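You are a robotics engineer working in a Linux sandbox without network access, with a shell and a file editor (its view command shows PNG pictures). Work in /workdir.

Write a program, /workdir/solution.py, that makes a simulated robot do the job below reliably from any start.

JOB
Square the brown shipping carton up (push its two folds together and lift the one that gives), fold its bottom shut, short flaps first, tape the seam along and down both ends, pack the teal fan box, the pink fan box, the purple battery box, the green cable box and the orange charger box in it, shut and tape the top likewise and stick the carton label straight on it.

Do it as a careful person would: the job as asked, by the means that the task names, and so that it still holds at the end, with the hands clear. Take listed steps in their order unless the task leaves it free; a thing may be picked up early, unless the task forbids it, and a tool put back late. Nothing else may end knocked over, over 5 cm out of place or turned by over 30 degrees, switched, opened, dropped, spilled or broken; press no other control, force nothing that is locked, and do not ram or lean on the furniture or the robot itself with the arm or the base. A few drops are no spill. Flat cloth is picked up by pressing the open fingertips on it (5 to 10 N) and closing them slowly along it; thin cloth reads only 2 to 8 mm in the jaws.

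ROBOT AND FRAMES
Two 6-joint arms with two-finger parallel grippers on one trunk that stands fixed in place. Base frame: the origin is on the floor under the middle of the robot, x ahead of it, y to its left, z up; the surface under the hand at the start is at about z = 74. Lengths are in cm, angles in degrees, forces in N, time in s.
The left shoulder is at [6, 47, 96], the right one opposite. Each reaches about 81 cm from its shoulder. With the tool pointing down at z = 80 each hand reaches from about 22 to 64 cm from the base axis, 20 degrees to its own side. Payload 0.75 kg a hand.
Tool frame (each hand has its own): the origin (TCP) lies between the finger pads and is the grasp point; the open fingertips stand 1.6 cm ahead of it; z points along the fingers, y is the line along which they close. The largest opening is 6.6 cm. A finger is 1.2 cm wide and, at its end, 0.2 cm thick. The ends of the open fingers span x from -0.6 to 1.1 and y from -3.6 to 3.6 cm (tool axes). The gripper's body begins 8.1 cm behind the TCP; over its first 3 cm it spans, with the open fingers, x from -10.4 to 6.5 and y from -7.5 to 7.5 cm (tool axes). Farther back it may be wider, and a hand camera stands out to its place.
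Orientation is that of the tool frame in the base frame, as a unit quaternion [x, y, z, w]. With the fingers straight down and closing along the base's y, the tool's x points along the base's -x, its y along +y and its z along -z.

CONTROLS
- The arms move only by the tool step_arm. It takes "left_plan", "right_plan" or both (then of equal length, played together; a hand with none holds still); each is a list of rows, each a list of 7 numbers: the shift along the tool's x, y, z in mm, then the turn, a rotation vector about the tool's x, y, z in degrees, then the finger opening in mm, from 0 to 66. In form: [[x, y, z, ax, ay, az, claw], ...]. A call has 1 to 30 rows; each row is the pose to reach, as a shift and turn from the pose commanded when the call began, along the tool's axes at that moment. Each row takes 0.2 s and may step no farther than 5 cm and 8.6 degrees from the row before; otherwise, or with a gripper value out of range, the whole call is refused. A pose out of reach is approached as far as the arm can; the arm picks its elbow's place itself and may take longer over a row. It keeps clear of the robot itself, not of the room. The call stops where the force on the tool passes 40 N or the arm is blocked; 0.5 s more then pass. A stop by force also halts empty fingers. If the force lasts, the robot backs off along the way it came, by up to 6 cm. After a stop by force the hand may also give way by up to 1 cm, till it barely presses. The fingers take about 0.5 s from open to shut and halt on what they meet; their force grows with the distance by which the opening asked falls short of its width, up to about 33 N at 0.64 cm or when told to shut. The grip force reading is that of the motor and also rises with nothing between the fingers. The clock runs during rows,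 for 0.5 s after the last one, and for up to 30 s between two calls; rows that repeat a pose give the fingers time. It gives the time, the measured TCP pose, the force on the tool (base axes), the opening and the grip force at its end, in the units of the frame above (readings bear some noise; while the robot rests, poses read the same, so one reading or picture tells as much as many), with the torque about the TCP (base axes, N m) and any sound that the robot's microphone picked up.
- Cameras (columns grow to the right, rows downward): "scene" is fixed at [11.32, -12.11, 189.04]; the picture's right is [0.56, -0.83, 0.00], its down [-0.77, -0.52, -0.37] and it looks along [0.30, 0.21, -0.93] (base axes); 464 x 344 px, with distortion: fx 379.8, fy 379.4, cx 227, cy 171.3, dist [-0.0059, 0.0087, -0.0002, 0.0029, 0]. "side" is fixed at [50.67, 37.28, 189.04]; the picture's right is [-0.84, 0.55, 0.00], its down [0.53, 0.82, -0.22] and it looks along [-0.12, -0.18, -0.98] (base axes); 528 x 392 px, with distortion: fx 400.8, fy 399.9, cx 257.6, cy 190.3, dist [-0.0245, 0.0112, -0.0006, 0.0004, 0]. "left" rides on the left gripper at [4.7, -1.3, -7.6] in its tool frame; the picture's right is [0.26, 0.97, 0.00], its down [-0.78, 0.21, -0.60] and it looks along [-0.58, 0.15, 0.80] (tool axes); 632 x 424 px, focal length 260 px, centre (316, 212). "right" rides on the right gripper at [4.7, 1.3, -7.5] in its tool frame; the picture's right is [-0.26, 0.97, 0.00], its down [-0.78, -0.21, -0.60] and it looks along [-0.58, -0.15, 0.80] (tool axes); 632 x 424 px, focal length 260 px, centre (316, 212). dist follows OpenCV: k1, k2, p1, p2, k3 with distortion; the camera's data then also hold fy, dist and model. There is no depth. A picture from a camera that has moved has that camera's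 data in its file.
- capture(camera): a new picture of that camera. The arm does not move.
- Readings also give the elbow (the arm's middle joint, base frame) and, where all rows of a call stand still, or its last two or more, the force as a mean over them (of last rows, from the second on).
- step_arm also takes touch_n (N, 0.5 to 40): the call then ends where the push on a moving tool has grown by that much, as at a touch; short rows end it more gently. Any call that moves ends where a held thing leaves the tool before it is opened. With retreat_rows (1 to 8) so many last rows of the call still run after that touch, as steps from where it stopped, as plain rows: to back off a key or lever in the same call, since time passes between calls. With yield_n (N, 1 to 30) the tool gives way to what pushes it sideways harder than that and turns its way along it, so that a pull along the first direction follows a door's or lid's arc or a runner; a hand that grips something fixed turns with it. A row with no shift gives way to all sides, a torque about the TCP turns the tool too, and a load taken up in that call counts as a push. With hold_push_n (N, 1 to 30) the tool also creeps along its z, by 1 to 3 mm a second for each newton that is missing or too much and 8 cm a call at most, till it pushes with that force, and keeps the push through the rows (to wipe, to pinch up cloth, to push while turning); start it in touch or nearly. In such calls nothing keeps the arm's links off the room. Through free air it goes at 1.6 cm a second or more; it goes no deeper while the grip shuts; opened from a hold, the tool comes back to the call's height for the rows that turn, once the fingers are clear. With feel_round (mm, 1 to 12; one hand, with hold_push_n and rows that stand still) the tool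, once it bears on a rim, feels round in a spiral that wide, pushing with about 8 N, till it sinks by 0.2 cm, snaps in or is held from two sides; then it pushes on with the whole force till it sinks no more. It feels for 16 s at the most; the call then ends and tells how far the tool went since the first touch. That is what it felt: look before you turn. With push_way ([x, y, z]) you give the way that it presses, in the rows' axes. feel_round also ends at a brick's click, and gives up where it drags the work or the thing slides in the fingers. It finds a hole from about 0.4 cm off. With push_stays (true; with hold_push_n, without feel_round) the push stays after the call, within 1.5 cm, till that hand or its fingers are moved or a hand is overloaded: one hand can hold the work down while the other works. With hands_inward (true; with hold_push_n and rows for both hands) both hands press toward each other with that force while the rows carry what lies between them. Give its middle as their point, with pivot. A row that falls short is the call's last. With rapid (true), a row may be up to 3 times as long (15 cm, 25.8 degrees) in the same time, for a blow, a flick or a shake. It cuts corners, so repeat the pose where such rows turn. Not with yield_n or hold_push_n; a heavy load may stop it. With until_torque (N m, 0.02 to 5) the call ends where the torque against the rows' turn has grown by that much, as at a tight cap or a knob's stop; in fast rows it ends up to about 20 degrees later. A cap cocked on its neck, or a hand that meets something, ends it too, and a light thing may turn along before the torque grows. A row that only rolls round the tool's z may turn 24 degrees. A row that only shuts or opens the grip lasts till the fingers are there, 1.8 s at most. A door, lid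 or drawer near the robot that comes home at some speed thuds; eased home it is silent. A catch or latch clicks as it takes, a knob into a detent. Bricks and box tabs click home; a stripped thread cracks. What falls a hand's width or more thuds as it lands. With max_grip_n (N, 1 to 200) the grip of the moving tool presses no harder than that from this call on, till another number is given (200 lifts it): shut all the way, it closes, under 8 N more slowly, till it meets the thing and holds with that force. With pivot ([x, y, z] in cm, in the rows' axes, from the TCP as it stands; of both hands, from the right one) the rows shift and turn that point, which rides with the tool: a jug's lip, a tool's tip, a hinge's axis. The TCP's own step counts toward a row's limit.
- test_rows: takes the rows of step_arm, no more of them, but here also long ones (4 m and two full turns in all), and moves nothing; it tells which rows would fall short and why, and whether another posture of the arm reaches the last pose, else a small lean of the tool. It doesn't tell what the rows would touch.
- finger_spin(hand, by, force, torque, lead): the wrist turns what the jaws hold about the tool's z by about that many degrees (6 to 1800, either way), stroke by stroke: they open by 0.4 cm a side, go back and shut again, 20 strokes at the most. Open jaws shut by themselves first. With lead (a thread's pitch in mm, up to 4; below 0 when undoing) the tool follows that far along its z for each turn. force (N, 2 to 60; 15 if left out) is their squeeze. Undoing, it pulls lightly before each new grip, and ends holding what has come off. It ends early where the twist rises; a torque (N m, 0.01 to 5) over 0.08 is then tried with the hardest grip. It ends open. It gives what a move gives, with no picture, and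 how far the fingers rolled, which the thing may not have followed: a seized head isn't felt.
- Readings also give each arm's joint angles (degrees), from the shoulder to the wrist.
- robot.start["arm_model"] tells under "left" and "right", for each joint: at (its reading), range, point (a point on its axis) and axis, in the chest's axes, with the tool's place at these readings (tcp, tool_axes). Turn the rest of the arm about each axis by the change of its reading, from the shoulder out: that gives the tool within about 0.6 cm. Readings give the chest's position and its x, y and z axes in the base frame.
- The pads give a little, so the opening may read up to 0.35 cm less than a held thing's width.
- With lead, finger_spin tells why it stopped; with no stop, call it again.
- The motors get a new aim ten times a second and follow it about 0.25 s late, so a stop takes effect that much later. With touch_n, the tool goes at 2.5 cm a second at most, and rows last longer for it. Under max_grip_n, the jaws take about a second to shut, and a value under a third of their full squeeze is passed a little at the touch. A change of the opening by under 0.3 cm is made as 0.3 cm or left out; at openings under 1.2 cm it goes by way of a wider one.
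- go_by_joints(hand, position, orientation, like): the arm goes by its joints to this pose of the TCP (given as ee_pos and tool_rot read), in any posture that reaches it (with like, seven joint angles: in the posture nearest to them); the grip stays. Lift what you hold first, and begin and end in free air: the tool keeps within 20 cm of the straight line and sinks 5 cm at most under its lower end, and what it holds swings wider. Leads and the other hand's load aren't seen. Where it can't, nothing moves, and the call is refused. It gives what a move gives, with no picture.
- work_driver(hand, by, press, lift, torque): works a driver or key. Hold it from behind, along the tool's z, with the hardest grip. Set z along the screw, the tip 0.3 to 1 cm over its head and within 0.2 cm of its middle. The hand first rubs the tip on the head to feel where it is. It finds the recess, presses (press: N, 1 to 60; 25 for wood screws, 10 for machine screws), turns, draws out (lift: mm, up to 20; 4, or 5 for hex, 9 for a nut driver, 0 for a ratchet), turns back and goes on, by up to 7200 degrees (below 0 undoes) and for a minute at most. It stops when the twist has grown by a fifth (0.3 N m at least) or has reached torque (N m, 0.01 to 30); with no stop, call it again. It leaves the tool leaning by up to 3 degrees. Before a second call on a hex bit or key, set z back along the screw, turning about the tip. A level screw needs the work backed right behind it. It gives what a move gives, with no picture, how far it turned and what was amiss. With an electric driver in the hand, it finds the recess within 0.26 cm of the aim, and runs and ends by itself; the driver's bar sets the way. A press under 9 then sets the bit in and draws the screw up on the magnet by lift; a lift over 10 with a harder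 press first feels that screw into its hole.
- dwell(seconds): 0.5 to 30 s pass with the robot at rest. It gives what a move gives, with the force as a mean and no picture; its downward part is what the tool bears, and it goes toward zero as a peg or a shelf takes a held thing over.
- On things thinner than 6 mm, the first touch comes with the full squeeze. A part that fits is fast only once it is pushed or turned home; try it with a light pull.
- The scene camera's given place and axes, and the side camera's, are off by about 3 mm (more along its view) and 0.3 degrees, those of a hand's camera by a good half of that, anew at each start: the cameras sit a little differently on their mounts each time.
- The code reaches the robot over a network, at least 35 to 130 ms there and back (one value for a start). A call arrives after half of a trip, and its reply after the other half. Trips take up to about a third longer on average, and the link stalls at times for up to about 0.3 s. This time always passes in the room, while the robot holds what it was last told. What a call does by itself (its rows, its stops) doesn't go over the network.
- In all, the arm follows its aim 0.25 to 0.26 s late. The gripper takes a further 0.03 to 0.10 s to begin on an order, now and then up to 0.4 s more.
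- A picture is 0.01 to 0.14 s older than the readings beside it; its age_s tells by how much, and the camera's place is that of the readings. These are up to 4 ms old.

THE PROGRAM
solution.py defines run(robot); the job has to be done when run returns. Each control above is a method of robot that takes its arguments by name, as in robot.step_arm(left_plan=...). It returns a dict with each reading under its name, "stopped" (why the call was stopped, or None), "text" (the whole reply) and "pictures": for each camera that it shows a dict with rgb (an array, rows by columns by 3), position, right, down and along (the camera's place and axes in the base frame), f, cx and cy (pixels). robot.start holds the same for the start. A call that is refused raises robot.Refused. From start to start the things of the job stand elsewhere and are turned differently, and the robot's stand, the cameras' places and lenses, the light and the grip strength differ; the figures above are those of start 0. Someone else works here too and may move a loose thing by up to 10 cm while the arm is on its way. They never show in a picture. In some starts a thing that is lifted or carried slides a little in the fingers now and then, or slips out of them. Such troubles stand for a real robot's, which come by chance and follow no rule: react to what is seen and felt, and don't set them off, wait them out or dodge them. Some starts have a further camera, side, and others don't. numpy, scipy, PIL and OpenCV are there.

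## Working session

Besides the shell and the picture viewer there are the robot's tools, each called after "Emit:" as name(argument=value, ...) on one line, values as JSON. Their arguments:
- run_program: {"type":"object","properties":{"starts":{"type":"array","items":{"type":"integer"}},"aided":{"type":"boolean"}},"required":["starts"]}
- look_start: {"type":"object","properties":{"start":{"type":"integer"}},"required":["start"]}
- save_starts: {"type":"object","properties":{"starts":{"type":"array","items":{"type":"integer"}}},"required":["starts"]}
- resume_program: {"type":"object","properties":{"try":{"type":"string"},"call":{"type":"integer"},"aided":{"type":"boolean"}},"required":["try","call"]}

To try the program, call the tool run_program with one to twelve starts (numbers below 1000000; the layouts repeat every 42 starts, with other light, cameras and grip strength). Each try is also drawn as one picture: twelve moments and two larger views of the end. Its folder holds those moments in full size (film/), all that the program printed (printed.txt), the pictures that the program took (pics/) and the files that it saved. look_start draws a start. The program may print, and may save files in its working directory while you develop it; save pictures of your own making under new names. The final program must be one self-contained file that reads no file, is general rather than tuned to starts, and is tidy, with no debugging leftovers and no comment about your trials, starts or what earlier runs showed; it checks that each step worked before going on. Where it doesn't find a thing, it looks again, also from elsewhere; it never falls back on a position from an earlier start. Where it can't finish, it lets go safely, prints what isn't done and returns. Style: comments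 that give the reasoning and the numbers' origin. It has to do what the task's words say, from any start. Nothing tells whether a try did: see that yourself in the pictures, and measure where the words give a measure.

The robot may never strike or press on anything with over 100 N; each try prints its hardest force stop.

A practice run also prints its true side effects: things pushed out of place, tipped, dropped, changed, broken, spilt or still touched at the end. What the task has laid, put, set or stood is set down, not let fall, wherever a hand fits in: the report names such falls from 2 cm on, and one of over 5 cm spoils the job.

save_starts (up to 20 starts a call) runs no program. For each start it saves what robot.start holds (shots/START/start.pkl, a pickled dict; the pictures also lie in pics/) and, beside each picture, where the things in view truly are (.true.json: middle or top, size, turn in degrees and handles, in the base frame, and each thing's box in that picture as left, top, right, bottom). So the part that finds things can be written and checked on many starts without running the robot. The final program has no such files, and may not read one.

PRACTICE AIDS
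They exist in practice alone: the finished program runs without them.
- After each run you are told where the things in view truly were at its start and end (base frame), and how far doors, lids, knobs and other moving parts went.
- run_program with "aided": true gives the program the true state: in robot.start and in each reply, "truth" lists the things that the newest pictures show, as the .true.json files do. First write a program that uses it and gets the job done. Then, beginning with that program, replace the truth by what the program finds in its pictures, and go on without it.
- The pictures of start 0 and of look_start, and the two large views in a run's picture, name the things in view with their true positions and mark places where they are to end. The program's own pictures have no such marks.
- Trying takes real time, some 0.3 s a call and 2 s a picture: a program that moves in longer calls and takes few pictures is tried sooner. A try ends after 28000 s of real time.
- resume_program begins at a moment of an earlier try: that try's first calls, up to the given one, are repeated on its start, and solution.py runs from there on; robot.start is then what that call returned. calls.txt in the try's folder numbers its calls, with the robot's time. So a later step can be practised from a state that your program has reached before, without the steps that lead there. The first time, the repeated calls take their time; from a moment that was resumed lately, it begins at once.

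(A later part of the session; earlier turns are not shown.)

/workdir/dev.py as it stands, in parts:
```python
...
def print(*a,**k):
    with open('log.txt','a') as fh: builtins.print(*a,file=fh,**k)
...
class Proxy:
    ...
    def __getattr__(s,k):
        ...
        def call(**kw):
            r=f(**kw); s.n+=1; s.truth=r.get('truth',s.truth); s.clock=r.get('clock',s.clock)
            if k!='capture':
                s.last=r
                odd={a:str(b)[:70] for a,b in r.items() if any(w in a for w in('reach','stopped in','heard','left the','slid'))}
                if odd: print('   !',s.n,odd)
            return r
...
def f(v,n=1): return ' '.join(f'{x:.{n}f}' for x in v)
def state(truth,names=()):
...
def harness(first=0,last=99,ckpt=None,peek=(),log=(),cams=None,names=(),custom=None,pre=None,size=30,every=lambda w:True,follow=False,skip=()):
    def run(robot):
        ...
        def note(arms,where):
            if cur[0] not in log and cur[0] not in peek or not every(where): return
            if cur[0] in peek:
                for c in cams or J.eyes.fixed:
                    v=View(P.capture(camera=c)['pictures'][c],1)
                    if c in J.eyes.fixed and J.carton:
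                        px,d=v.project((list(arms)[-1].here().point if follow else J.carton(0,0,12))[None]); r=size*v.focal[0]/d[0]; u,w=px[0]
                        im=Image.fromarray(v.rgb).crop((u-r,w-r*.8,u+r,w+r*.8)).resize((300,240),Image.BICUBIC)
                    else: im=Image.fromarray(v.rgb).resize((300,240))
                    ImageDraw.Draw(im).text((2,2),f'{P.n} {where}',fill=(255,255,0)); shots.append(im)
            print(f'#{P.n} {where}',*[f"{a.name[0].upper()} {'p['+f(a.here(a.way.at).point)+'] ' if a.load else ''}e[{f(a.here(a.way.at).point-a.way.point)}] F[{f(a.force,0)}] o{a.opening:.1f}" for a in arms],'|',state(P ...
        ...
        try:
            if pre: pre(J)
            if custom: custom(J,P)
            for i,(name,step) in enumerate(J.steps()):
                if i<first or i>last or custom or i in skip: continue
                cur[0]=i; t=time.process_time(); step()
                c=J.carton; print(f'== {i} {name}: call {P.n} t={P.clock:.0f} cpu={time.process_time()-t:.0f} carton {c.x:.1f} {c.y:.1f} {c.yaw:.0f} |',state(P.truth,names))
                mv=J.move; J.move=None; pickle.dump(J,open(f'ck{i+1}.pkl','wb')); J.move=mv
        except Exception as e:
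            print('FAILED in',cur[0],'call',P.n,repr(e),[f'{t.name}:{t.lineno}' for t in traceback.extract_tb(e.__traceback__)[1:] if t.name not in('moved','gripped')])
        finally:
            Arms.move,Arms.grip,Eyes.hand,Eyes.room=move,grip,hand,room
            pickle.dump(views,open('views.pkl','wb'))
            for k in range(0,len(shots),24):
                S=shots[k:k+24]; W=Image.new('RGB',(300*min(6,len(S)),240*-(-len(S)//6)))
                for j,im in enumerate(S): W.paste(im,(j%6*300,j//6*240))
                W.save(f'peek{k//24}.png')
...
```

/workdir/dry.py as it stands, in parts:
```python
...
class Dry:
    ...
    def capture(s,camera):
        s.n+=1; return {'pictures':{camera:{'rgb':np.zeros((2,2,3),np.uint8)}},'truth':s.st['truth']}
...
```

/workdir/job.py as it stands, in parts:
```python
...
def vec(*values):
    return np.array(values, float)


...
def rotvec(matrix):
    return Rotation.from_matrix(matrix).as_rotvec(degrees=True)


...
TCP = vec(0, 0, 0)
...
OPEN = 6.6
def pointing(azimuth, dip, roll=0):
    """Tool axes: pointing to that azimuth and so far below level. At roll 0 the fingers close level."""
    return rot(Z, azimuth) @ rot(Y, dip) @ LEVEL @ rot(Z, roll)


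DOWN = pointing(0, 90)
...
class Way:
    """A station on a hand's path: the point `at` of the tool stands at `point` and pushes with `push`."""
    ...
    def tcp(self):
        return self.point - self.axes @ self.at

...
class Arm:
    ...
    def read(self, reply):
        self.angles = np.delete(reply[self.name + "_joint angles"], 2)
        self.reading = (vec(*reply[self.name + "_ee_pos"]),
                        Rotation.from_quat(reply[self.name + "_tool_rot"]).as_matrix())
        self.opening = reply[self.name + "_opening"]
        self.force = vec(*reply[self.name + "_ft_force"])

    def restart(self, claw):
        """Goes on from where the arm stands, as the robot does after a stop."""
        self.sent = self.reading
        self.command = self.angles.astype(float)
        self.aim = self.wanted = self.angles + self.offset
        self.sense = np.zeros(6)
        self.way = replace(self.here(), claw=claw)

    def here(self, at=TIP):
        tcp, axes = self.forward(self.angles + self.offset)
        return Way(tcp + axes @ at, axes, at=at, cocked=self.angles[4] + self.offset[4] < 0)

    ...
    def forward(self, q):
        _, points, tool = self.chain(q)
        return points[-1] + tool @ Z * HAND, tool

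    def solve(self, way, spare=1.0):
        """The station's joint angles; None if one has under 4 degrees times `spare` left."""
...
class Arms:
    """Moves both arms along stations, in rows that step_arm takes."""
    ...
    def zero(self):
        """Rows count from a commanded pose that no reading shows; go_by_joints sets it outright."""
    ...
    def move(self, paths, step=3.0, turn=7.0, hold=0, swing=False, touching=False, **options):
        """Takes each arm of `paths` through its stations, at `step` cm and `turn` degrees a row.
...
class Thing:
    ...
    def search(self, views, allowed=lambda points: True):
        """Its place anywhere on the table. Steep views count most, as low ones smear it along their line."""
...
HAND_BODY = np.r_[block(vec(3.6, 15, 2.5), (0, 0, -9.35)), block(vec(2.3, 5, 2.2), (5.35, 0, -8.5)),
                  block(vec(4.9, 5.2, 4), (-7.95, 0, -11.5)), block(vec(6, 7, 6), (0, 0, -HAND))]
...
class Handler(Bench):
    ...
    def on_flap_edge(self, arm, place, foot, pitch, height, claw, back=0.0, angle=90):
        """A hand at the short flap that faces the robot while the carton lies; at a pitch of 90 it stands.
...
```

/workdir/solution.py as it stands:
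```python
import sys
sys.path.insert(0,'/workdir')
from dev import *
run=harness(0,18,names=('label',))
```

```bash
cd /workdir; cat > lg.sh <<'E'
#!/bin/bash
# lg.sh RUN [regex to drop]
for d in /workdir/runs/$1*; do echo "--- $d"; grep -v "'heard': '[rips, na]*'}\|${2:-^zzz}" $d/log.txt | sed 's/np.float64//g' | sed -E 's/([0-9]\.[0-9][0-9])[0-9]+/\1/g' | cut -c1-${W:-220}; done
E
chmod +x lg.sh; ./lg.sh 113
```

```text
--- /workdir/runs/113_start100
== 0 finding the things: call 26 t=33 cpu=4 carton 35.6 7.2 -3 | C[36.6 16.0 74.2]-95/0 bw178 carton[61.8 -26.8 81.5]-96/0 lw2 rw2
roomiest Place(x=(35.64), y=(5.77), yaw=(-3.88)) 0.0
roomiest Place(x=(35.72), y=(6.17), yaw=(-3.95)) 0.16
tube [35.9  3.4 -4.5 90.1]
== 1 squaring the carton: call 61 t=100 cpu=1 carton 35.9 3.4 -4 | C[36.1 2.9 74.2]-95/0 carton[61.8 -26.8 81.5]-96/0
roomiest Place(x=(34.0), y=(4.0), yaw=0.0) 0.0
== 2 standing it bottom up: call 74 t=122 cpu=0 carton 33.6 4.2 0 | C[24.7 4.0 88.1]-92/90 carton[61.8 -26.8 81.5]-96/0 rbf-1
== 3 folding the bottom shut: call 87 t=160 cpu=0 carton 33.6 4.2 0 | C[24.7 4.0 88.1]-84/90 carton[61.8 -26.8 81.5]-96/0
approach tape gun [ 39.7 -24.2  -5.5] [ 39.9 -24.3  -5.4]
aim [-3.   0.5 -0.1  0.3]
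aim [-0.6  0.5 -0.1  0.6]
strip ['rip, rip', 'rip, rip'] ['rip', '', 'snap']
== 4 taping the bottom to one end: call 126 t=222 cpu=1 carton 33.7 5.1 6 | C[24.6 4.0 88.1]-84/90 carton[61.8 -26.8 81.5]-96/0
== 5 turning the carton round: call 153 t=257 cpu=1 carton 34.5 3.9 2 | C[43.9 3.6 88.1]92/90 carton[61.8 -26.8 81.5]-96/0
approach tape gun [ 39.9 -24.3  -5.4] [ 39.9 -24.4  -6. ]
aim [-2.5  0.6  0.2  0.2]
aim [0.1 0.6 0.2 0.2]
strip ['rip, rip', 'rip, rip, rip'] ['rip', '', 'snap']
   ! 183 {'stopped in row 30 (right hand)': 'the force on the tool passed its limit at 40 N (the readings are from '}
FAILED in 6 call 183 Trouble('the arm was stopped: stopped in row 30 (right hand): the force on the tool passed its limit at 40 N (the readings are from after the stop); the commanded pose is now the measured one') ['<la
--- /workdir/runs/113_start101
== 0 finding the things: call 26 t=33 cpu=5 carton 35.4 3.2 -3 | C[36.2 12.0 74.2]-94/0 bw178 carton[58.7 -40.3 81.5]-97/0 lw2 rw2
roomiest Place(x=(35.35), y=(3.13), yaw=(-2.98)) 0.0
tube [35.6  3.6 -2.6 91.2]
== 1 squaring the carton: call 53 t=88 cpu=1 carton 35.6 3.6 -3 | C[35.9 3.3 74.2]-93/0 carton[58.7 -40.3 81.5]-97/0
roomiest Place(x=(34.0), y=(4.0), yaw=0.0) 0.0
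   ! 56 {'left hand out of reach, approached as far as the arm can': "row 4 (row 4: the arm would meet the robot's body; short by 1.5 cm and"}
FAILED in 2 call 56 Trouble('the arm was stopped: left hand out of reach, approached as far as the arm can') ['stand_on_head:1097', 'stand_up:1083', 'go:1078', 'move:301']
--- /workdir/runs/113_start102
== 0 finding the things: call 26 t=34 cpu=4 carton 32.4 2.3 5 | C[31.4 11.9 74.2]-86/0 bw178 carton[61.4 -36.2 81.5]-89/0 lw2 rw2
roomiest Place(x=(33.34), y=(2.84), yaw=(4.60)) 0.0
roomiest Place(x=(33.27), y=(3.16), yaw=(5.43)) 0.0
   ! 41 {'stopped in row 10 (left hand)': 'the force on the tool passed its limit at 40 N (the readings are from '}
FAILED in 1 call 41 Trouble('the arm was stopped: stopped in row 10 (left hand): the force on the tool passed its limit at 40 N (the readings are from after the stop); the commanded pose is now the measured one') ['squar
--- /workdir/runs/113_start103
== 0 finding the things: call 26 t=33 cpu=4 carton 34.4 4.1 20 | C[31.5 12.6 74.2]-72/0 bw178 carton[44.3 -43.5 81.5]-124/0 lw2 rw2
roomiest Place(x=(34.35), y=(4.59), yaw=(4.92)) 0.0
roomiest Place(x=(34.80), y=(4.60), yaw=(6.09)) 0.0
   ! 42 {'stopped in row 10 (left hand)': 'the force on the tool passed its limit at 40 N (the readings are from '}
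FAILED in 1 call 42 Trouble('the arm was stopped: stopped in row 10 (left hand): the force on the tool passed its limit at 40 N (the readings are from after the stop); the commanded pose is now the measured one') ['squar
```

```bash
cd /workdir; python3 - <<'E'
p='dev.py'; s=open(p).read()
s=s.replace('''            if cur[0] not in log and cur[0] not in peek or not every(where): return
''','''            with open('all.txt','a') as fh: builtins.print(f'#{P.n} {where}',*[f"{a.name[0].upper()} p[{f(a.here(a.way.at).point)}] e[{f(a.here(a.way.at).point-a.way.point)}] P[{f(a.way.push,0)}] F[{f(a.force,0)}] o{a.opening:.2f}" for a in arms],file=fh)
            if cur[0] not in log and cur[0] not in peek or not every(where): return
''')
s=s.replace('''        except Exception as e:
            print('FAILED in',cur[0],'call',P.n,repr(e),''','''        except Exception as e:
            W=Image.new('RGB',(1264,848))
            for j,c in enumerate(robot.start['pictures']): W.paste(Image.fromarray(P.capture(camera=c)['pictures'][c]['rgb']).resize((632,424)),(j%2*632,j//2*424))
            W.save('fail.png')
            print('FAILED in',cur[0],'call',P.n,repr(e)[:90],state(P.truth,names),''')
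s=s.replace("odd={a:str(b)[:70]","odd={a[:40]:str(b)[:60]")
open(p,'w').write(s)
E
tail -8 runs/113_start100/calls.txt | cut -c1-200; tail -1 runs/113_start100/log.txt | cut -c200-500;  tail -1 runs/113_start102/log.txt | cut -c200-500; ls runs/113_start100/film
```

```text
176 297.4 s step_arm
177 299.0 s step_arm
178 301.6 s step_arm
179 303.3 s step_arm
180 304.1 s step_arm
181 305.5 s step_arm
182 308.1 s step_arm
183 314.9 s step_arm
 measured one') ['<lambda>:1652', 'second_strip:1385', 'tape_right_end:1366', 'put_gun:1290', 'move:301']
easured one') ['square:1038', 'prise:979', 'go:971', 'move:301']
00_0s.png
01_26s.png
02_42s.png
03_65s.png
04_85s.png
05_106s.png
06_123s.png
07_162s.png
08_196s.png
09_233s.png
10_257s.png
11_315s.png
```

View /workdir/runs/113_start100/film.png

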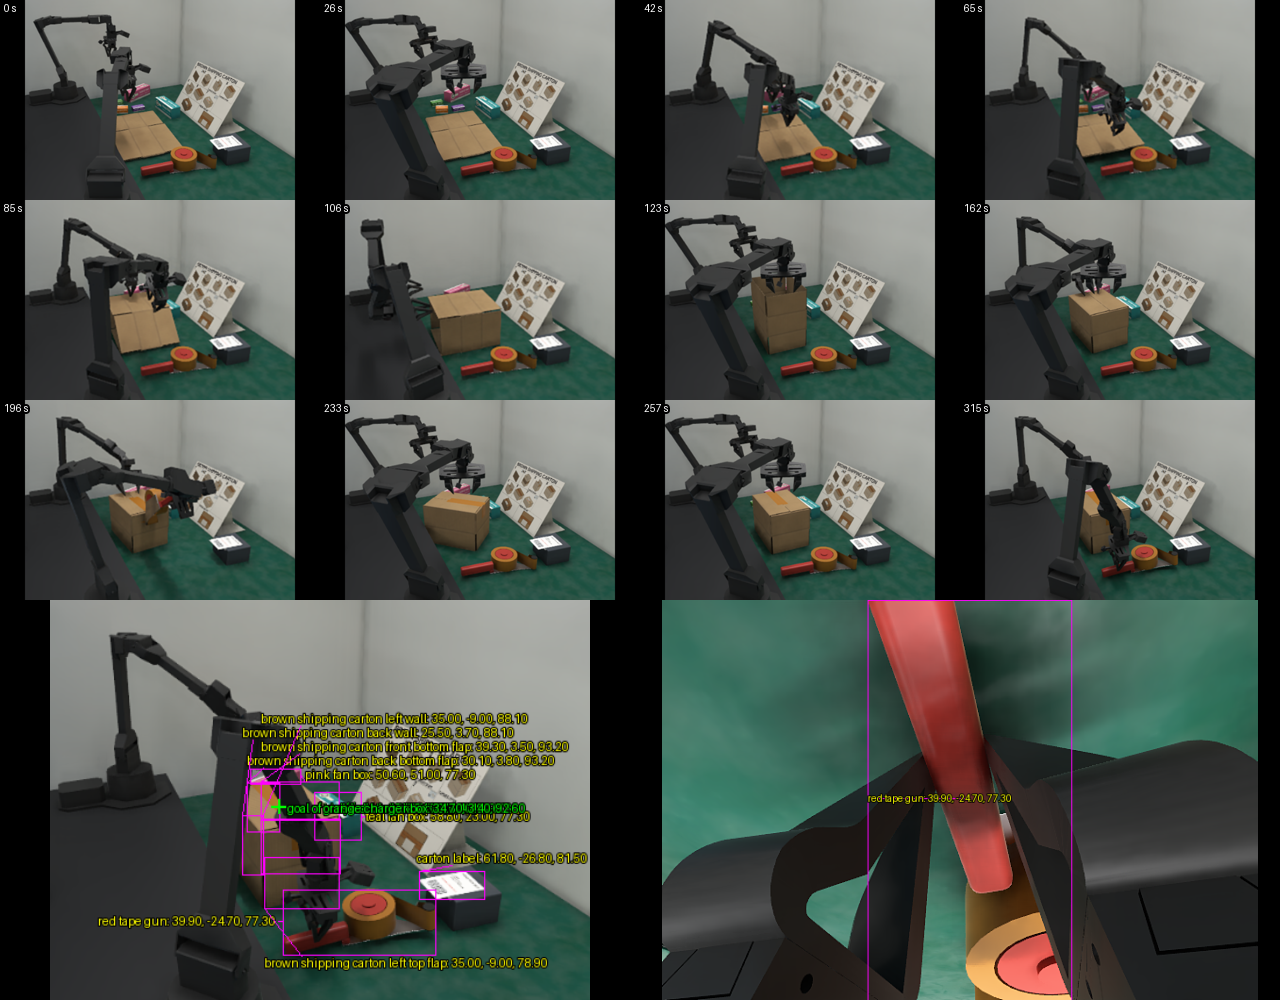

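```bash
cd /workdir; cat tmp/plate.py | head -50; ls tmp/dry; grep -l "plate" runs/*/solution.py | head; grep -h "robot's body" runs/*/log.txt runs/*/printed.txt | cut -c1-260 | sort | uniq | head -12
```

```text
import sys; sys.path.insert(0,'/workdir')
from lib import *
import cv2,glob
out=[]
for s in (0,5,9):
    st=pickle.load(open(f'shots/{s}/start.pkl','rb'))
    for c in ('scene','side','right'):
        f=glob.glob(f'shots/{s}/pics/*{c}.true.json')
        T=json.load(open(f[0])); T=T if isinstance(T,list) else T.get('things',T)
        g=[t for t in T if 'gun' in t['name']]
        if not g: continue
        g=g[0]; pic=st['pictures'][c]; G=rot(Z,g['yaw']); 
        o=vec(*g['centre'][:2],74.3)+G@vec(-17,9,0)
        im=rectify(pic,o,G@X,-G@Y,34*13,18*13,1/13)
        for u in range(-15,16,5): cv2.line(im,((u+17)*13,0),((u+17)*13,6),(255,255,0))
        for v in range(-8,9,2): cv2.line(im,(0,(9-v)*13),(6,(9-v)*13),(255,255,0))
        cv2.putText(im,f'{s} {c}',(8,20),0,0.5,(255,255,255)); out.append(im)
while len(out)%3: out.append(out[0]*0)
Image.fromarray(np.vstack([np.hstack(out[i:i+3]) for i in range(0,len(out),3)])).save('tmp/m1.png')
a0_scene.pkl
a0_scene.png
a100_scene.pkl
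a100_scene.png
a100_side.pkl
a100_side.png
a1_scene.pkl
a1_scene.png
a25_scene.pkl
a25_scene.png
a25_side.pkl
a25_side.png
a2_scene.pkl
a2_scene.png
a3_scene.pkl
a3_scene.png
a45_scene.pkl
a45_scene.png
a45_side.pkl
a45_side.png
a4_scene.pkl
a4_scene.png
a70_scene.pkl
a70_scene.png
a70_side.pkl
a70_side.png
a_left.pkl
a_left.png
a_right.pkl
a_right.png
a_scene.pkl
a_scene.png
a_side.pkl
a_side.png
b_left.pkl
b_left.png
b_scene.pkl
b_scene.png
b_side.pkl
b_side.png
c20_left.pkl
c20_left.png
c20_side.pkl
c20_side.png
c40_left.pkl
c40_left.png
c40_side.pkl
c40_side.png
c60_left.pkl
c60_left.png
c60_side.pkl
c60_side.png
c70_left.pkl
c70_left.png
c70_side.pkl
c70_side.png
c_right.pkl
c_right.png
c_scene.pkl
c_scene.png
c_side.pkl
c_side.png
d10.5_side.pkl
d10.5_side.png
d6_side.pkl
d6_side.png
d8_side.pkl
d8_side.png
d_left.pkl
d_left.png
d_right.pkl
d_right.png
d_scene.pkl
d_scene.png
d_side.pkl
d_side.png
e_right.pkl
e_right.png
e_scene.pkl
e_scene.png
e_side.pkl
e_side.png
f0_scene.pkl
f0_scene.png
f0_side.pkl
f0_side.png
f120_scene.pkl
f120_scene.png
f120_side.pkl
f120_side.png
f180_scene.pkl
f180_scene.png
f180_side.pkl
f180_side.png
f1_scene.pkl
f1_scene.png
f1_side.pkl
f1_side.png
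f2_scene.pkl
f2_scene.png
f2_side.pkl
f2_side.png
f3_scene.pkl
f3_scene.png
f3_side.pkl
f3_side.png
f4_scene.pkl
f4_scene.png
f4_side.pkl
f4_side.png
f60_scene.pkl
f60_scene.png
f60_side.pkl
f60_side.png
f_right.pkl
f_right.png
f_scene.pkl
f_scene.png
f_side.pkl
f_side.png
g_right.pkl
g_right.png
g_scene.pkl
g_scene.png
g_side.pkl
g_side.png
h_right.pkl
h_right.png
h_scene.pkl
h_scene.png
h_side.pkl
h_side.png
i_right.pkl
i_right.png
i_scene.pkl
i_scene.png
i_side.pkl
i_side.png
inline_right.pkl
inline_right.png
inline_side.pkl
inline_side.png
j_right.pkl
j_right.png
j_scene.pkl
j_scene.png
j_side.pkl
j_side.png
k_right.pkl
k_right.png
k_scene.pkl
k_scene.png
l0_scene.pkl
l0_scene.png
l0_side.pkl
l0_side.png
l1_scene.pkl
l1_scene.png
l1_side.pkl
l1_side.png
l_right.pkl
l_right.png
l_scene.pkl
l_scene.png
log.pkl
m_left.pkl
m_left.png
m_side.pkl
m_side.png
of_side.pkl
of_side.png
s_scene.pkl
s_scene.png
s_side.pkl
s_side.png
t1_scene.pkl
t1_scene.png
t1_side.pkl
t1_side.png
t2_scene.pkl
t2_scene.png
t2_side.pkl
t2_side.png
up_right.pkl
up_right.png
up_side.pkl
up_side.png
    {'right hand out of reach, approached as far as the arm can': "row 1 (row 1: the arm would meet the robot's body; short by 0.4 cm and 0.0 degrees)", 'stops so far': '3, the hardest at 47 N'}
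    {'right hand out of reach, approached as far as the arm can': "row 1 (row 1: the arm would meet the robot's body; short by 1.6 cm and 0.0 degrees)", 'stops so far': '3, the hardest at 47 N'}
    {'right hand out of reach, approached as far as the arm can': "row 5 (row 5: the arm would meet the robot's body; short by 1.3 cm and 0.0 degrees)", 'stops so far': '3, the hardest at 47 N'}
   ! 291 {'left hand out of reach, approached as far as the arm can': "row 4 (row 4: the arm would meet the robot's body; short by 0.5 cm and"}
   ! 293 {'left hand out of reach, approached as far as the arm can': "row 1 (row 1: the arm would meet the robot's body; short by 1.8 cm and"}
   ! 373 {'right hand out of reach, approached as far as the arm can': "row 5 (row 5: the arm would meet the robot's body; short by 0.5 cm and"}
   ! 386 {'right hand out of reach, approached as far as the arm can': "row 6 (row 6: the arm would meet the robot's body; short by 1.1 cm and"}
   ! 390 {'right hand out of reach, approached as far as the arm can': "row 6 (row 6: the arm would meet the robot's body; short by 0.9 cm and"}
   ! 417 {'right hand out of reach, approached as far as the arm can': "row 6 (row 6: the arm would meet the robot's body; short by 1.2 cm and"}
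   ! 56 {'left hand out of reach, approached as far as the arm can': "row 4 (row 4: the arm would meet the robot's body; short by 1.5 cm and"}
left hand would fall short: row 20, 21, 22, 23, 24, 25, 26, 27, 28, 29, 30 (row 20: the arm would meet the robot's body; short by 0.6 cm and 0.0 degrees; no clear posture reaches the last pose from here)
```

```bash
cd /workdir; cat > tmp/exp_plate.py <<'E'
import sys,re,pickle
sys.path.insert(0,'/workdir')
from job import *
def run(robot):
    A=Arms(robot); A.zero(); out=[]
    for arm in A.both:
        s=arm.side
        for az,dip,roll,ys,cocked in ((0,90,0,(15,40),0),(90,90,0,(15,40),0),(-90,90,0,(15,40),0),(0,60,0,(15,30),0),(0,4,0,(15,),0),(-90*s,30,0,(8,),0),(-90*s,30,-85*s,(8,),0),(-90*s,30,85*s,(8,),0),(0,35,90,(38,),1)):
            R=pointing(az,dip,roll)
            for y in ys:
                try: A.move({arm:Way(vec(32,y*s,102),R,OPEN,at=TCP,cocked=bool(cocked))},swing=True,step=4.5,turn=8)
                except Trouble as e: print(e); continue
                o,ax=arm.sent
                for x in (32,29,26,23,20,17,14,11):
                    pts=[vec(x,y*s,102)]+[vec(x,y*s,z) for z in np.arange(100,71.9,-1.0)]
                    rows=[np.r_[(p-o)@ax*10,rotvec(ax.T@R),66].tolist() for p in pts]
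                    t=robot.test_rows(**{arm.name+'_plan':rows})['text']
                    m=re.search(r"row (\d+): ([^;]*); short by ([\d.]+)",t)
                    out.append((arm.name,az,dip,roll,x,y*s,m and pts[int(m[1])-1][2]+float(m[3]),m and m[2]))
        A.move({arm:Way(vec(30,40*s,105),DOWN,OPEN,at=TCP)},swing=True,step=4.5,turn=8)
    pickle.dump(out,open('plate.pkl','wb'))
E
cp tmp/exp_plate.py solution.py
```

```text
(no output)
```

Emit:
run_program(starts=[101], aided=true)

```text
start 101: the program crashed; ended at 38 s after 63 calls; force stops 0; side effects: none; picture: runs/114_start101/film.png
truly, at the start (base frame, cm): brown shipping carton middle [36.2, 12.0, 74.2], turned -94.0 degrees; teal fan box middle [48.9, 31.9, 77.3], turned -178.0 degrees; brown shipping carton inside top [31.7, 12.4, 83.3], turned -94.0 degrees; pink fan box middle [51.9, 47.7, 77.3], turned -61.0 degrees; purple battery box middle [27.9, 32.0, 75.2], turned 135.0 degrees; green cable box middle [25.9, 43.4, 75.2], turned -89.0 degrees; orange charger box middle [37.4, 48.0, 75.7], turned -45.0 degrees; carton label middle [58.7, -40.3, 81.5], turned -97.0 degrees; brown shipping carton back bottom flap middle [25.3, -5.2, 75.2], turned to 0.0 degrees (shut 90.0, open 0.0); brown shipping carton front bottom flap middle [26.5, 12.7, 74.2], turned to 0.0 degrees (shut 90.0, open 0.0); brown shipping carton left bottom flap middle [27.2, 16.2, 74.9], turned to 0.0 degrees (shut 90.0, open 0.0); brown shipping carton back wall middle [34.9, -5.9, 75.2], turned to 178.0 degrees (shut 90.0, open 0.0); brown shipping carton left wall middle [36.4, 15.5, 74.9], turned to 2.0 degrees (shut 90.0, open 0.0); brown shipping carton right bottom flap middle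 [25.4, -8.8, 74.5], turned to -0.0 degrees (shut 90.0, open 0.0); brown shipping carton right wall middle [34.6, -9.4, 74.5], turned to 2.0 degrees (shut 90.0, open 0.0); brown shipping carton back top flap middle [44.5, -6.6, 75.2], turned to 0.0 degrees (shut 90.0, open 0.0)
truly, at the end (base frame, cm): brown shipping carton middle [36.2, 12.0, 74.2], turned -94.0 degrees; teal fan box middle [48.9, 31.9, 77.3], turned -178.0 degrees; brown shipping carton inside top [31.7, 12.4, 83.3], turned -94.0 degrees; pink fan box middle [51.9, 47.7, 77.3], turned -61.0 degrees; purple battery box middle [27.9, 32.0, 75.2], turned 135.0 degrees; green cable box middle [25.9, 43.4, 75.2], turned -89.0 degrees; orange charger box middle [37.4, 48.0, 75.7], turned -45.0 degrees; carton label middle [58.7, -40.3, 81.5], turned -97.0 degrees; brown shipping carton left bottom flap middle [27.2, 16.2, 74.9], turned to 0.0 degrees (shut 90.0, open 0.0); brown shipping carton front bottom flap middle [26.5, 12.7, 74.2], turned to 0.0 degrees (shut 90.0, open 0.0); brown shipping carton left wall middle [36.4, 15.5, 74.9], turned to 2.0 degrees (shut 90.0, open 0.0); brown shipping carton back bottom flap middle [25.3, -5.2, 75.2], turned to 0.0 degrees (shut 90.0, open 0.0); brown shipping carton left top flap middle [45.6, 14.9, 74.9], turned to 0.0 degrees (shut 90.0, open 0.0); brown shipping carton front top flap middle [45.8, 11.4, 74.2], turned to 0.0 degrees (shut 90.0, open 0.0); brown shipping carton back wall middle [34.9, -5.9, 75.2], turned to 178.0 degrees (shut 90.0, open 0.0); brown shipping carton right bottom flap middle [25.4, -8.8, 74.5], turned to -0.0 degrees (shut 90.0, open 0.0)
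truly, parts that move: brown shipping carton back bottom flap turns from 90 (shut) to 0 (open) degrees: 0 at the start, 0 to 0 on the way, 0 at the end; brown shipping carton front bottom flap turns from 90 (shut) to 0 (open) degrees: 0 at the start, 0 to 0 on the way, 0 at the end; brown shipping carton left bottom flap turns from 90 (shut) to 0 (open) degrees: 0 at the start, 0 to 0 on the way, 0 at the end; brown shipping carton back wall turns from 90 (shut) to 0 (open) degrees: 178 at the start, 178 to 178 on the way, 178 at the end; brown shipping carton left wall turns from 90 (shut) to 0 (open) degrees: 2 at the start, 2 to 2 on the way, 2 at the end; brown shipping carton right bottom flap turns from 90 (shut) to 0 (open) degrees: -0 at the start, -0 to -0 on the way, -0 at the end; brown shipping carton right wall turns from 90 (shut) to 0 (open) degrees: 2 at the start, 2 to 2 on the way, 2 at the end; brown shipping carton back top flap turns from 90 (shut) to 0 (open) degrees: 0 at the start, 0 to 0 on the way, 0 at the end
the arm was stopped: left hand out of reach, approached as far as the arm can
the arm was stopped: left hand out of reach, approached as far as the arm can
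the arm was stopped: left hand out of reach, approached as far as the arm can
the arm was stopped: left hand out of reach, approached as far as the arm can
the arm was stopped: left hand out of reach, approached as far as the arm can
the left hand does not reach [ 32.   8. 102.]
the arm was stopped: left hand out of reach, approached as far as the arm can
Traceback (most recent call last):
  File "solution.py", line 20, in run
    A.move({arm:Way(vec(30,40*s,105),DOWN,OPEN,at=TCP)},swing=True,step=4.5,turn=8)
    ~~~~~~^^^^^^^^^^^^^^^^^^^^^^^^^^^^^^^^^^^^^^^^^^^^^^^^^^^^^^^^^^^^^^^^^^^^^^^^^
  File "/workdir/job.py", line 301, in move
    raise Trouble(f"the arm was stopped: {self.stopped}")
job.Trouble: the arm was stopped: left hand out of reach, approached as far as the arm can
```

```bash
cd /workdir; cat runs/114*/printed.txt | head -5; python3 - <<'E'
import pickle,glob,itertools
o=pickle.load(open(glob.glob('runs/114*/plate.pkl')[0],'rb'))
for k,g in itertools.groupby(o,key=lambda r:r[:4]+r[5:6]):
    print(k,' '.join(f"{r[4]}:"+('-' if r[6] is None else f"{r[6]:.1f}"+('' if 'body' in r[7] else '*')) for r in g))
print({r[7] for r in o})
E
```

```text
the arm was stopped: left hand out of reach, approached as far as the arm can
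the arm was stopped: left hand out of reach, approached as far as the arm can
the arm was stopped: left hand out of reach, approached as far as the arm can
the arm was stopped: left hand out of reach, approached as far as the arm can
the arm was stopped: left hand out of reach, approached as far as the arm canTraceback (most recent call last):
  File "<stdin>", line 2, in <module>
IndexError: list index out of range
```

```bash
cd /workdir; cat > tmp/exp_plate.py <<'E'
import sys,re,pickle
sys.path.insert(0,'/workdir')
from job import *
np.set_printoptions(precision=0,suppress=True,linewidth=200)
def run(robot):
    A=Arms(robot); A.zero(); out=[]
    take=A.take
    def take2(r):
        take(r); A.why=[v for k,v in r.items() if 'reach' in k]
    A.take=take2
    try:
      for arm in A.both:
        s=arm.side
        for az,dip,roll,ys,cocked in ((0,90,0,(15,40),0),(90,90,0,(15,40),0),(-90,90,0,(15,40),0),(0,60,0,(15,30),0),(0,4,0,(15,),0),(-90*s,30,0,(8,),0),(-90*s,30,-85*s,(8,),0),(0,35,90,(38,),1)):
            R=pointing(az,dip,roll)
            for y in ys:
                w=Way(vec(32,y*s,102),R,OPEN,at=TCP,cocked=bool(cocked)); q0=arm.angles
                if arm.solve(w) is None: continue
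                try: A.move({arm:w},swing=True,step=4.5,turn=8)
                except Trouble as e:
                    print(arm.name,az,dip,roll,y,q0,arm.solve(w),arm.angles,A.why)
                    try: A.take(robot.go_by_joints(hand=arm.name,position=w.tcp.tolist(),orientation=Rotation.from_matrix(R).as_quat().tolist(),like=np.insert(arm.solve(w),2,0).tolist()))
                    except robot.Refused as e: print(e); continue
                    arm.restart(OPEN); arm.sent=w.tcp,R
                o,ax=arm.sent
                for x in (32,29,26,23,20,17,14,11):
                    pts=[vec(x,y*s,102)]+[vec(x,y*s,z) for z in np.arange(100,71.9,-1.0)]
                    rows=[np.r_[(p-o)@ax*10,rotvec(ax.T@R),66].tolist() for p in pts]
                    t=robot.test_rows(**{arm.name+'_plan':rows})['text']
                    m=re.search(r"row (\d+): ([^;]*); short by ([\d.]+)",t)
                    out.append((arm.name,az,dip,roll,x,y*s,m and pts[int(m[1])-1][2]+float(m[3]),m and m[2]))
        try: A.move({arm:Way(vec(30,40*s,105),DOWN,OPEN,at=TCP)},swing=True,step=4.5,turn=8)
        except Trouble: print('home',A.why)
    finally: pickle.dump(out,open('plate.pkl','wb'))
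E
cp tmp/exp_plate.py solution.py
```

```text
(no output)
```

Emit:
run_program(starts=[101], aided=true)

```text
start 101: the program ran to its end; ended at 102 s after 196 calls; force stops 1, the hardest at 40 N; side effects: none; picture: runs/115_start101/film.png
truly, at the start (base frame, cm): brown shipping carton middle [36.2, 12.0, 74.2], turned -94.0 degrees; teal fan box middle [48.9, 31.9, 77.3], turned -178.0 degrees; brown shipping carton inside top [31.7, 12.4, 83.3], turned -94.0 degrees; pink fan box middle [51.9, 47.7, 77.3], turned -61.0 degrees; purple battery box middle [27.9, 32.0, 75.2], turned 135.0 degrees; green cable box middle [25.9, 43.4, 75.2], turned -89.0 degrees; orange charger box middle [37.4, 48.0, 75.7], turned -45.0 degrees; carton label middle [58.7, -40.3, 81.5], turned -97.0 degrees; brown shipping carton back bottom flap middle [25.3, -5.2, 75.2], turned to 0.0 degrees (shut 90.0, open 0.0); brown shipping carton front bottom flap middle [26.5, 12.7, 74.2], turned to 0.0 degrees (shut 90.0, open 0.0); brown shipping carton left bottom flap middle [27.2, 16.2, 74.9], turned to 0.0 degrees (shut 90.0, open 0.0); brown shipping carton back wall middle [34.9, -5.9, 75.2], turned to 178.0 degrees (shut 90.0, open 0.0); brown shipping carton left wall middle [36.4, 15.5, 74.9], turned to 2.0 degrees (shut 90.0, open 0.0); brown shipping carton right bottom flap middle [25.4, -8.8, 74.5], turned to -0.0 degrees (shut 90.0, open 0.0); brown shipping carton right wall middle [34.6, -9.4, 74.5], turned to 2.0 degrees (shut 90.0, open 0.0); brown shipping carton back top flap middle [44.5, -6.6, 75.2], turned to 0.0 degrees (shut 90.0, open 0.0)
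truly, at the end (base frame, cm): brown shipping carton middle [36.2, 12.0, 74.2], turned -94.0 degrees; teal fan box middle [48.9, 31.9, 77.3], turned -178.0 degrees; brown shipping carton inside top [31.7, 12.4, 83.3], turned -94.0 degrees; pink fan box middle [51.9, 47.7, 77.3], turned -61.0 degrees; purple battery box middle [27.9, 32.0, 75.2], turned 135.0 degrees; green cable box middle [25.9, 43.4, 75.2], turned -89.0 degrees; orange charger box middle [37.4, 48.0, 75.7], turned -45.0 degrees; carton label middle [58.7, -40.3, 81.5], turned -97.0 degrees; red tape gun middle [48.5, -27.5, 76.9], turned -1.0 degrees; brown shipping carton left bottom flap middle [27.2, 16.2, 74.9], turned to 0.0 degrees (shut 90.0, open 0.0); brown shipping carton left wall middle [36.4, 15.5, 74.9], turned to 2.0 degrees (shut 90.0, open 0.0); brown shipping carton right wall middle [34.6, -9.4, 74.5], turned to 2.0 degrees (shut 90.0, open 0.0); brown shipping carton right bottom flap middle [25.4, -8.8, 74.5], turned to -0.0 degrees (shut 90.0, open 0.0); brown shipping carton front bottom flap middle [26.5, 12.7, 74.2], turned to 0.0 degrees (shut 90.0, open 0.0); brown shipping carton right top flap middle [43.9, -10.1, 74.5], turned to -0.0 degrees (shut 90.0, open 0.0); brown shipping carton back wall middle [34.9, -5.9, 75.2], turned to 178.0 degrees (shut 90.0, open 0.0)
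truly, parts that move: brown shipping carton back bottom flap turns from 90 (shut) to 0 (open) degrees: 0 at the start, 0 to 0 on the way, 0 at the end; brown shipping carton front bottom flap turns from 90 (shut) to 0 (open) degrees: 0 at the start, 0 to 0 on the way, 0 at the end; brown shipping carton left bottom flap turns from 90 (shut) to 0 (open) degrees: 0 at the start, 0 to 0 on the way, 0 at the end; brown shipping carton back wall turns from 90 (shut) to 0 (open) degrees: 178 at the start, 178 to 178 on the way, 178 at the end; brown shipping carton left wall turns from 90 (shut) to 0 (open) degrees: 2 at the start, 2 to 2 on the way, 2 at the end; brown shipping carton right bottom flap turns from 90 (shut) to 0 (open) degrees: -0 at the start, -0 to -0 on the way, -0 at the end; brown shipping carton right wall turns from 90 (shut) to 0 (open) degrees: 2 at the start, 2 to 2 on the way, 2 at the end; brown shipping carton back top flap turns from 90 (shut) to 0 (open) degrees: 0 at the start, 0 to 0 on the way, 0 at the end
left 0 90 0 15 [ 15. -11.  98.   0.  94.  15.] [51. 10. 84. -0. 85. 51.] [48. 10. 85. -0. 86. 49.] ['row 7 (row 7: the arm would meet the other arm; short by 0.9 cm and 0.0 degrees)']
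it found no way there; nothing moved
left -90 90 0 15 [ 16. -17. 116.   1.  82. 106.] [ 51.  10.  84.   0.  85. -39.] [ 48.  10.  85.  -1.  86. -31.] ['row 23 (row 23: the arm would meet the other arm; short by 0.5 cm and 3.0 degrees)']
it found no way there; nothing moved
left 0 60 0 15 [ 12. -16. 114.  -1.  82. -77.] [ 63.   1. 102. -29.  66.  73.] [ 59.   1. 102. -29.  67.  67.] ['row 15 (row 15: the arm would meet the other arm; short by 1.1 cm and 3.0 degrees)']
it found no way there; nothing moved
left -90 30 0 8 [ 72.  10. 124. -92.  82. 137.] [ 40.   2. 115.  74.  44. -99.] [ 72.   9. 124. -90.  81. 133.] []
it found no way there; nothing moved
left 0 35 90 38 [ 40.   3. 117.  68.  44. -17.] [ 43. -42. 149. 123. -42. 167.] [ 43.   3. 120.  77.  34.   4.] []
right 0 35 90 38 [ 40.   2. 115.  74.  43. -14.] [ 43. -42. 149. 123. -42. -13.] [ 42. -19. 131.  82.   2.   2.] ["row 7 (row 7: the arm can't take that pose from this posture; short by 0.7 cm and 2.0 degrees)"]
```

```bash
cd /workdir; python3 - <<'E'
import pickle,glob,itertools
o=pickle.load(open(glob.glob('runs/115*/plate.pkl')[0],'rb'))
for k,g in itertools.groupby(o,key=lambda r:r[:4]+r[5:6]):
    print(k,' '.join(f"{r[4]}:"+('-' if r[6] is None else f"{r[6]:.1f}"+('' if 'body' in r[7] else '*')) for r in g))
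print({r[7] for r in o})
E
```

```text
('left', 0, 90, 0, 40) 32:- 29:- 26:- 23:76.9 20:82.2 17:91.0 14:93.9 11:96.4
('left', 90, 90, 0, 15) 32:94.3* 29:104.6* 26:107.7* 23:110.6* 20:113.5* 17:116.5* 14:119.5* 11:122.5*
('left', 90, 90, 0, 40) 32:- 29:- 26:- 23:82.4 20:86.9 17:90.6 14:92.5 11:93.5
('left', -90, 90, 0, 40) 32:- 29:- 26:- 23:78.8 20:86.4 17:91.6 14:93.2 11:95.9
('left', 0, 60, 0, 30) 32:- 29:- 26:80.2 23:80.4 20:82.6 17:85.7 14:85.6 11:85.7
('left', 0, 4, 0, 15) 32:85.9 29:85.9 26:89.0 23:89.0 20:88.9 17:89.0 14:89.1 11:89.1
('left', -90, 30, -85, 8) 32:- 29:- 26:- 23:79.2 20:80.4 17:87.1 14:87.1 11:87.3
('left', 0, 35, 90, 38) 32:99.1* 29:100.0* 26:102.1* 23:105.3* 20:108.1* 17:111.2* 14:114.3* 11:117.3*
('right', 0, 90, 0, -15) 32:- 29:- 26:- 23:- 20:- 17:75.4 14:84.0 11:84.1
('right', 0, 90, 0, -40) 32:- 29:- 26:- 23:- 20:79.5 17:88.6 14:92.5 11:96.0
('right', 90, 90, 0, -15) 32:- 29:- 26:- 23:- 20:75.0 17:82.6 14:84.0 11:84.1
('right', 90, 90, 0, -40) 32:- 29:- 26:- 23:79.9 20:86.6 17:91.5 14:92.9 11:95.6
('right', -90, 90, 0, -15) 32:- 29:- 26:- 23:- 20:75.1 17:82.4 14:84.0 11:84.1
('right', -90, 90, 0, -40) 32:- 29:- 26:- 23:80.1 20:86.5 17:91.1 14:92.5 11:94.6
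('right', 0, 60, 0, -15) 32:- 29:- 26:- 23:- 20:78.9 17:80.2 14:83.4 11:84.3
('right', 0, 60, 0, -30) 32:- 29:- 26:- 23:79.1 20:80.1 17:82.8 14:84.5 11:84.5
('right', 0, 4, 0, -15) 32:83.5 29:84.9 26:85.0 23:85.1 20:88.1 17:88.3 14:88.4 11:88.5
('right', 90, 30, 0, -8) 32:- 29:- 26:- 23:74.1* 20:80.0 17:82.6 14:83.8 11:84.2*
('right', 90, 30, 85, -8) 32:- 29:- 26:- 23:- 20:- 17:78.5 14:85.5 11:86.3
('right', 0, 35, 90, -38) 32:79.0 29:84.8 26:90.4 23:97.5 20:99.3 17:102.4* 14:105.5* 11:108.4*
{None, 'joint 6 at its end (1 is at the shoulder)', "the arm would meet the robot's body", 'the arm would meet the other arm', 'joint 5 at its end (1 is at the shoulder)'}
```

```bash
cd /workdir; python3 - <<'E'
import pickle,glob
from dev import *
for s in (100,101,102,103):
    J=pickle.load(open(glob.glob(f'runs/113_start{s}/ck*.pkl')[0] if s>101 else f'runs/113_start{s}/ck2.pkl','rb'))
    builtins.print(s,[ (a.offset,a.sag) for a in J.both], J.near,J.far,J.wall)
    if s<102:
      for a in J.both:
        w=J.on_flap_edge(a,J.carton,14,0,0,5,6,J.angle); q=a.solve(w); p,R=a.forward(q-a.offset-a.sag); b=p+HAND_BODY@R.T
        builtins.print('  ',w.tcp,q,p,b[:,2].min())
E
```

```text
100 [(array([-0.5,  0.1,  0.4, -0.1,  0.2, -2.1]), array([ 0.1,  0.5,  0.3, -0.3,  0.1,  0.2])), (array([ 0.2,  0.3, -0. ,  1.5, -2.3, -1.9]), array([-0.1,  0.6,  0.5, -0.1, -0. , -0.1]))] 22.0 67.0 66.0
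   [19.4 17.4 90.4] [103.1  26.8 133.9 -80.5  89.1 160.8] [19.1 17.1 90.6] 84.5665238785951
   [17.4 -8.  90.4] [101.8  38.6 104.4 -74.5  96.5 144.5] [17.4 -7.8 92. ] 85.55168565143082
101 [(array([-1.1, -0.6,  0.4,  2. ,  1.2, -1.7]), array([ 0.3,  0.6,  0.4, -0.3, -0.2,  0.1])), (array([ 0.8, -0.5,  0.2, -1. , -0. ,  0.5]), array([-0.2,  0.7,  0.3,  0.1,  0.2, -0.5]))] 22.0 58.0 66.0
   [18.6 16.8 90.4] [104.1  27.9 130.8 -77.8  90.4 158. ] [18.  15.6 90.3] 84.3823351131793
   [17.4 -8.6 90.4] [102.2  37.1 107.7 -75.6  95.1 147.2] [17.7 -8.7 90.4] 84.46555921206061
102 [(array([-0.3, -0.4, -0. ,  1.3, -0.4, -1.5]), array([ 0.1,  0.6,  0.1, -0.3,  0.3,  0.2])), (array([-1. , -0.3, -0.2,  2. ,  1.1, -1.2]), array([ 0.4,  0.4,  0.5, -0.5,  0.1,  0.4]))] 22.0 65.0 66.0
103 [(array([-0.5, -0.2, -0.4,  0.4,  2.5,  1.2]), array([ 0. ,  0.5,  0.3, -0.2,  0.1, -0.2])), (array([ 0.4, -0.2, -0.1, -0. , -0.6, -1.4]), array([ 0.1,  0.9,  0.2, -0.3,  0.2, -0.2]))] 22.0 63.0 66.0
```

```bash
cd /workdir; cat > tmp/exp_plate.py <<'E'
import sys,re,pickle
sys.path.insert(0,'/workdir')
from job import *
np.set_printoptions(precision=0,suppress=True,linewidth=200)
def run(robot):
    A=Arms(robot); A.zero(); out=[]
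    home=lambda a:Way(vec(30,40*a.side,105),DOWN,OPEN,at=TCP)
    A.move({a:home(a) for a in A.both},swing=True,step=4.5,turn=8)
    try:
      for arm in A.both:
        s=arm.side
        for az,dip,roll,ys in ((0,4,0,(5,10,15,20,25)),(0,14,0,(10,15,20)),(0,90,0,(5,15,22,28,34,40,47,55))):
            R=pointing(az,dip,roll)
            A.move({arm:Way(vec(32,15*s,102),R,OPEN,at=TCP)},swing=True,step=4.5,turn=8)
            o,ax=arm.sent
            for y in ys:
                for x in (29,26,23,20,18,16,14) if dip<90 else (23,21,19,17,15):
                    pts=[vec(x,y*s,102)]+[vec(x,y*s,z) for z in np.arange(100,71.9,-1.0)]
                    rows=[np.r_[(p-o)@ax*10,rotvec(ax.T@R),66].tolist() for p in pts]
                    t=robot.test_rows(**{arm.name+'_plan':rows})['text']
                    m=re.search(r"row (\d+): ([^;]*); short by ([\d.]+)",t)
                    out.append((arm.name,az,dip,roll,x,y*s,m and pts[int(m[1])-1][2]+float(m[3]),m and m[2]))
        A.move({arm:home(arm)},swing=True,step=4.5,turn=8)
    finally: pickle.dump(out,open('plate.pkl','wb'))
E
cp tmp/exp_plate.py solution.py
```

```text
(no output)
```

Emit:
run_program(starts=[101], aided=true)

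```text
start 101: the program ran to its end; ended at 43 s after 203 calls; force stops 0; side effects: none; picture: runs/116_start101/film.png
truly, at the start (base frame, cm): brown shipping carton middle [36.2, 12.0, 74.2], turned -94.0 degrees; teal fan box middle [48.9, 31.9, 77.3], turned -178.0 degrees; brown shipping carton inside top [31.7, 12.4, 83.3], turned -94.0 degrees; pink fan box middle [51.9, 47.7, 77.3], turned -61.0 degrees; purple battery box middle [27.9, 32.0, 75.2], turned 135.0 degrees; green cable box middle [25.9, 43.4, 75.2], turned -89.0 degrees; orange charger box middle [37.4, 48.0, 75.7], turned -45.0 degrees; carton label middle [58.7, -40.3, 81.5], turned -97.0 degrees; brown shipping carton back bottom flap middle [25.3, -5.2, 75.2], turned to 0.0 degrees (shut 90.0, open 0.0); brown shipping carton front bottom flap middle [26.5, 12.7, 74.2], turned to 0.0 degrees (shut 90.0, open 0.0); brown shipping carton left bottom flap middle [27.2, 16.2, 74.9], turned to 0.0 degrees (shut 90.0, open 0.0); brown shipping carton back wall middle [34.9, -5.9, 75.2], turned to 178.0 degrees (shut 90.0, open 0.0); brown shipping carton left wall middle [36.4, 15.5, 74.9], turned to 2.0 degrees (shut 90.0, open 0.0); brown shipping carton right bottom flap middle [25.4, -8.8, 74.5], turned to -0.0 degrees (shut 90.0, open 0.0); brown shipping carton right wall middle [34.6, -9.4, 74.5], turned to 2.0 degrees (shut 90.0, open 0.0); brown shipping carton back top flap middle [44.5, -6.6, 75.2], turned to 0.0 degrees (shut 90.0, open 0.0)
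truly, at the end (base frame, cm): brown shipping carton middle [36.2, 12.0, 74.2], turned -94.0 degrees; teal fan box middle [48.9, 31.9, 77.3], turned -178.0 degrees; brown shipping carton inside top [31.7, 12.4, 83.3], turned -94.0 degrees; pink fan box middle [51.9, 47.7, 77.3], turned -61.0 degrees; purple battery box middle [27.9, 32.0, 75.2], turned 135.0 degrees; green cable box middle [25.9, 43.4, 75.2], turned -89.0 degrees; orange charger box middle [37.4, 48.0, 75.7], turned -45.0 degrees; carton label middle [58.7, -40.3, 81.5], turned -97.0 degrees; red tape gun middle [48.5, -27.5, 76.9], turned -1.0 degrees; brown shipping carton left bottom flap middle [27.2, 16.2, 74.9], turned to 0.0 degrees (shut 90.0, open 0.0); brown shipping carton left wall middle [36.4, 15.5, 74.9], turned to 2.0 degrees (shut 90.0, open 0.0); brown shipping carton front bottom flap middle [26.5, 12.7, 74.2], turned to 0.0 degrees (shut 90.0, open 0.0); label feeder middle [61.3, -40.6, 77.7], turned -97.0 degrees; brown shipping carton left top flap middle [45.6, 14.9, 74.9], turned to 0.0 degrees (shut 90.0, open 0.0); brown shipping carton right wall middle [34.6, -9.4, 74.5], turned to 2.0 degrees (shut 90.0, open 0.0); brown shipping carton right bottom flap middle [25.4, -8.8, 74.5], turned to -0.0 degrees (shut 90.0, open 0.0)
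truly, parts that move: brown shipping carton back bottom flap turns from 90 (shut) to 0 (open) degrees: 0 at the start, 0 to 0 on the way, 0 at the end; brown shipping carton front bottom flap turns from 90 (shut) to 0 (open) degrees: 0 at the start, 0 to 0 on the way, 0 at the end; brown shipping carton left bottom flap turns from 90 (shut) to 0 (open) degrees: 0 at the start, 0 to 0 on the way, 0 at the end; brown shipping carton back wall turns from 90 (shut) to 0 (open) degrees: 178 at the start, 178 to 178 on the way, 178 at the end; brown shipping carton left wall turns from 90 (shut) to 0 (open) degrees: 2 at the start, 2 to 2 on the way, 2 at the end; brown shipping carton right bottom flap turns from 90 (shut) to 0 (open) degrees: -0 at the start, -0 to -0 on the way, -0 at the end; brown shipping carton right wall turns from 90 (shut) to 0 (open) degrees: 2 at the start, 2 to 2 on the way, 2 at the end; brown shipping carton back top flap turns from 90 (shut) to 0 (open) degrees: 0 at the start, 0 to 0 on the way, 0 at the end
```

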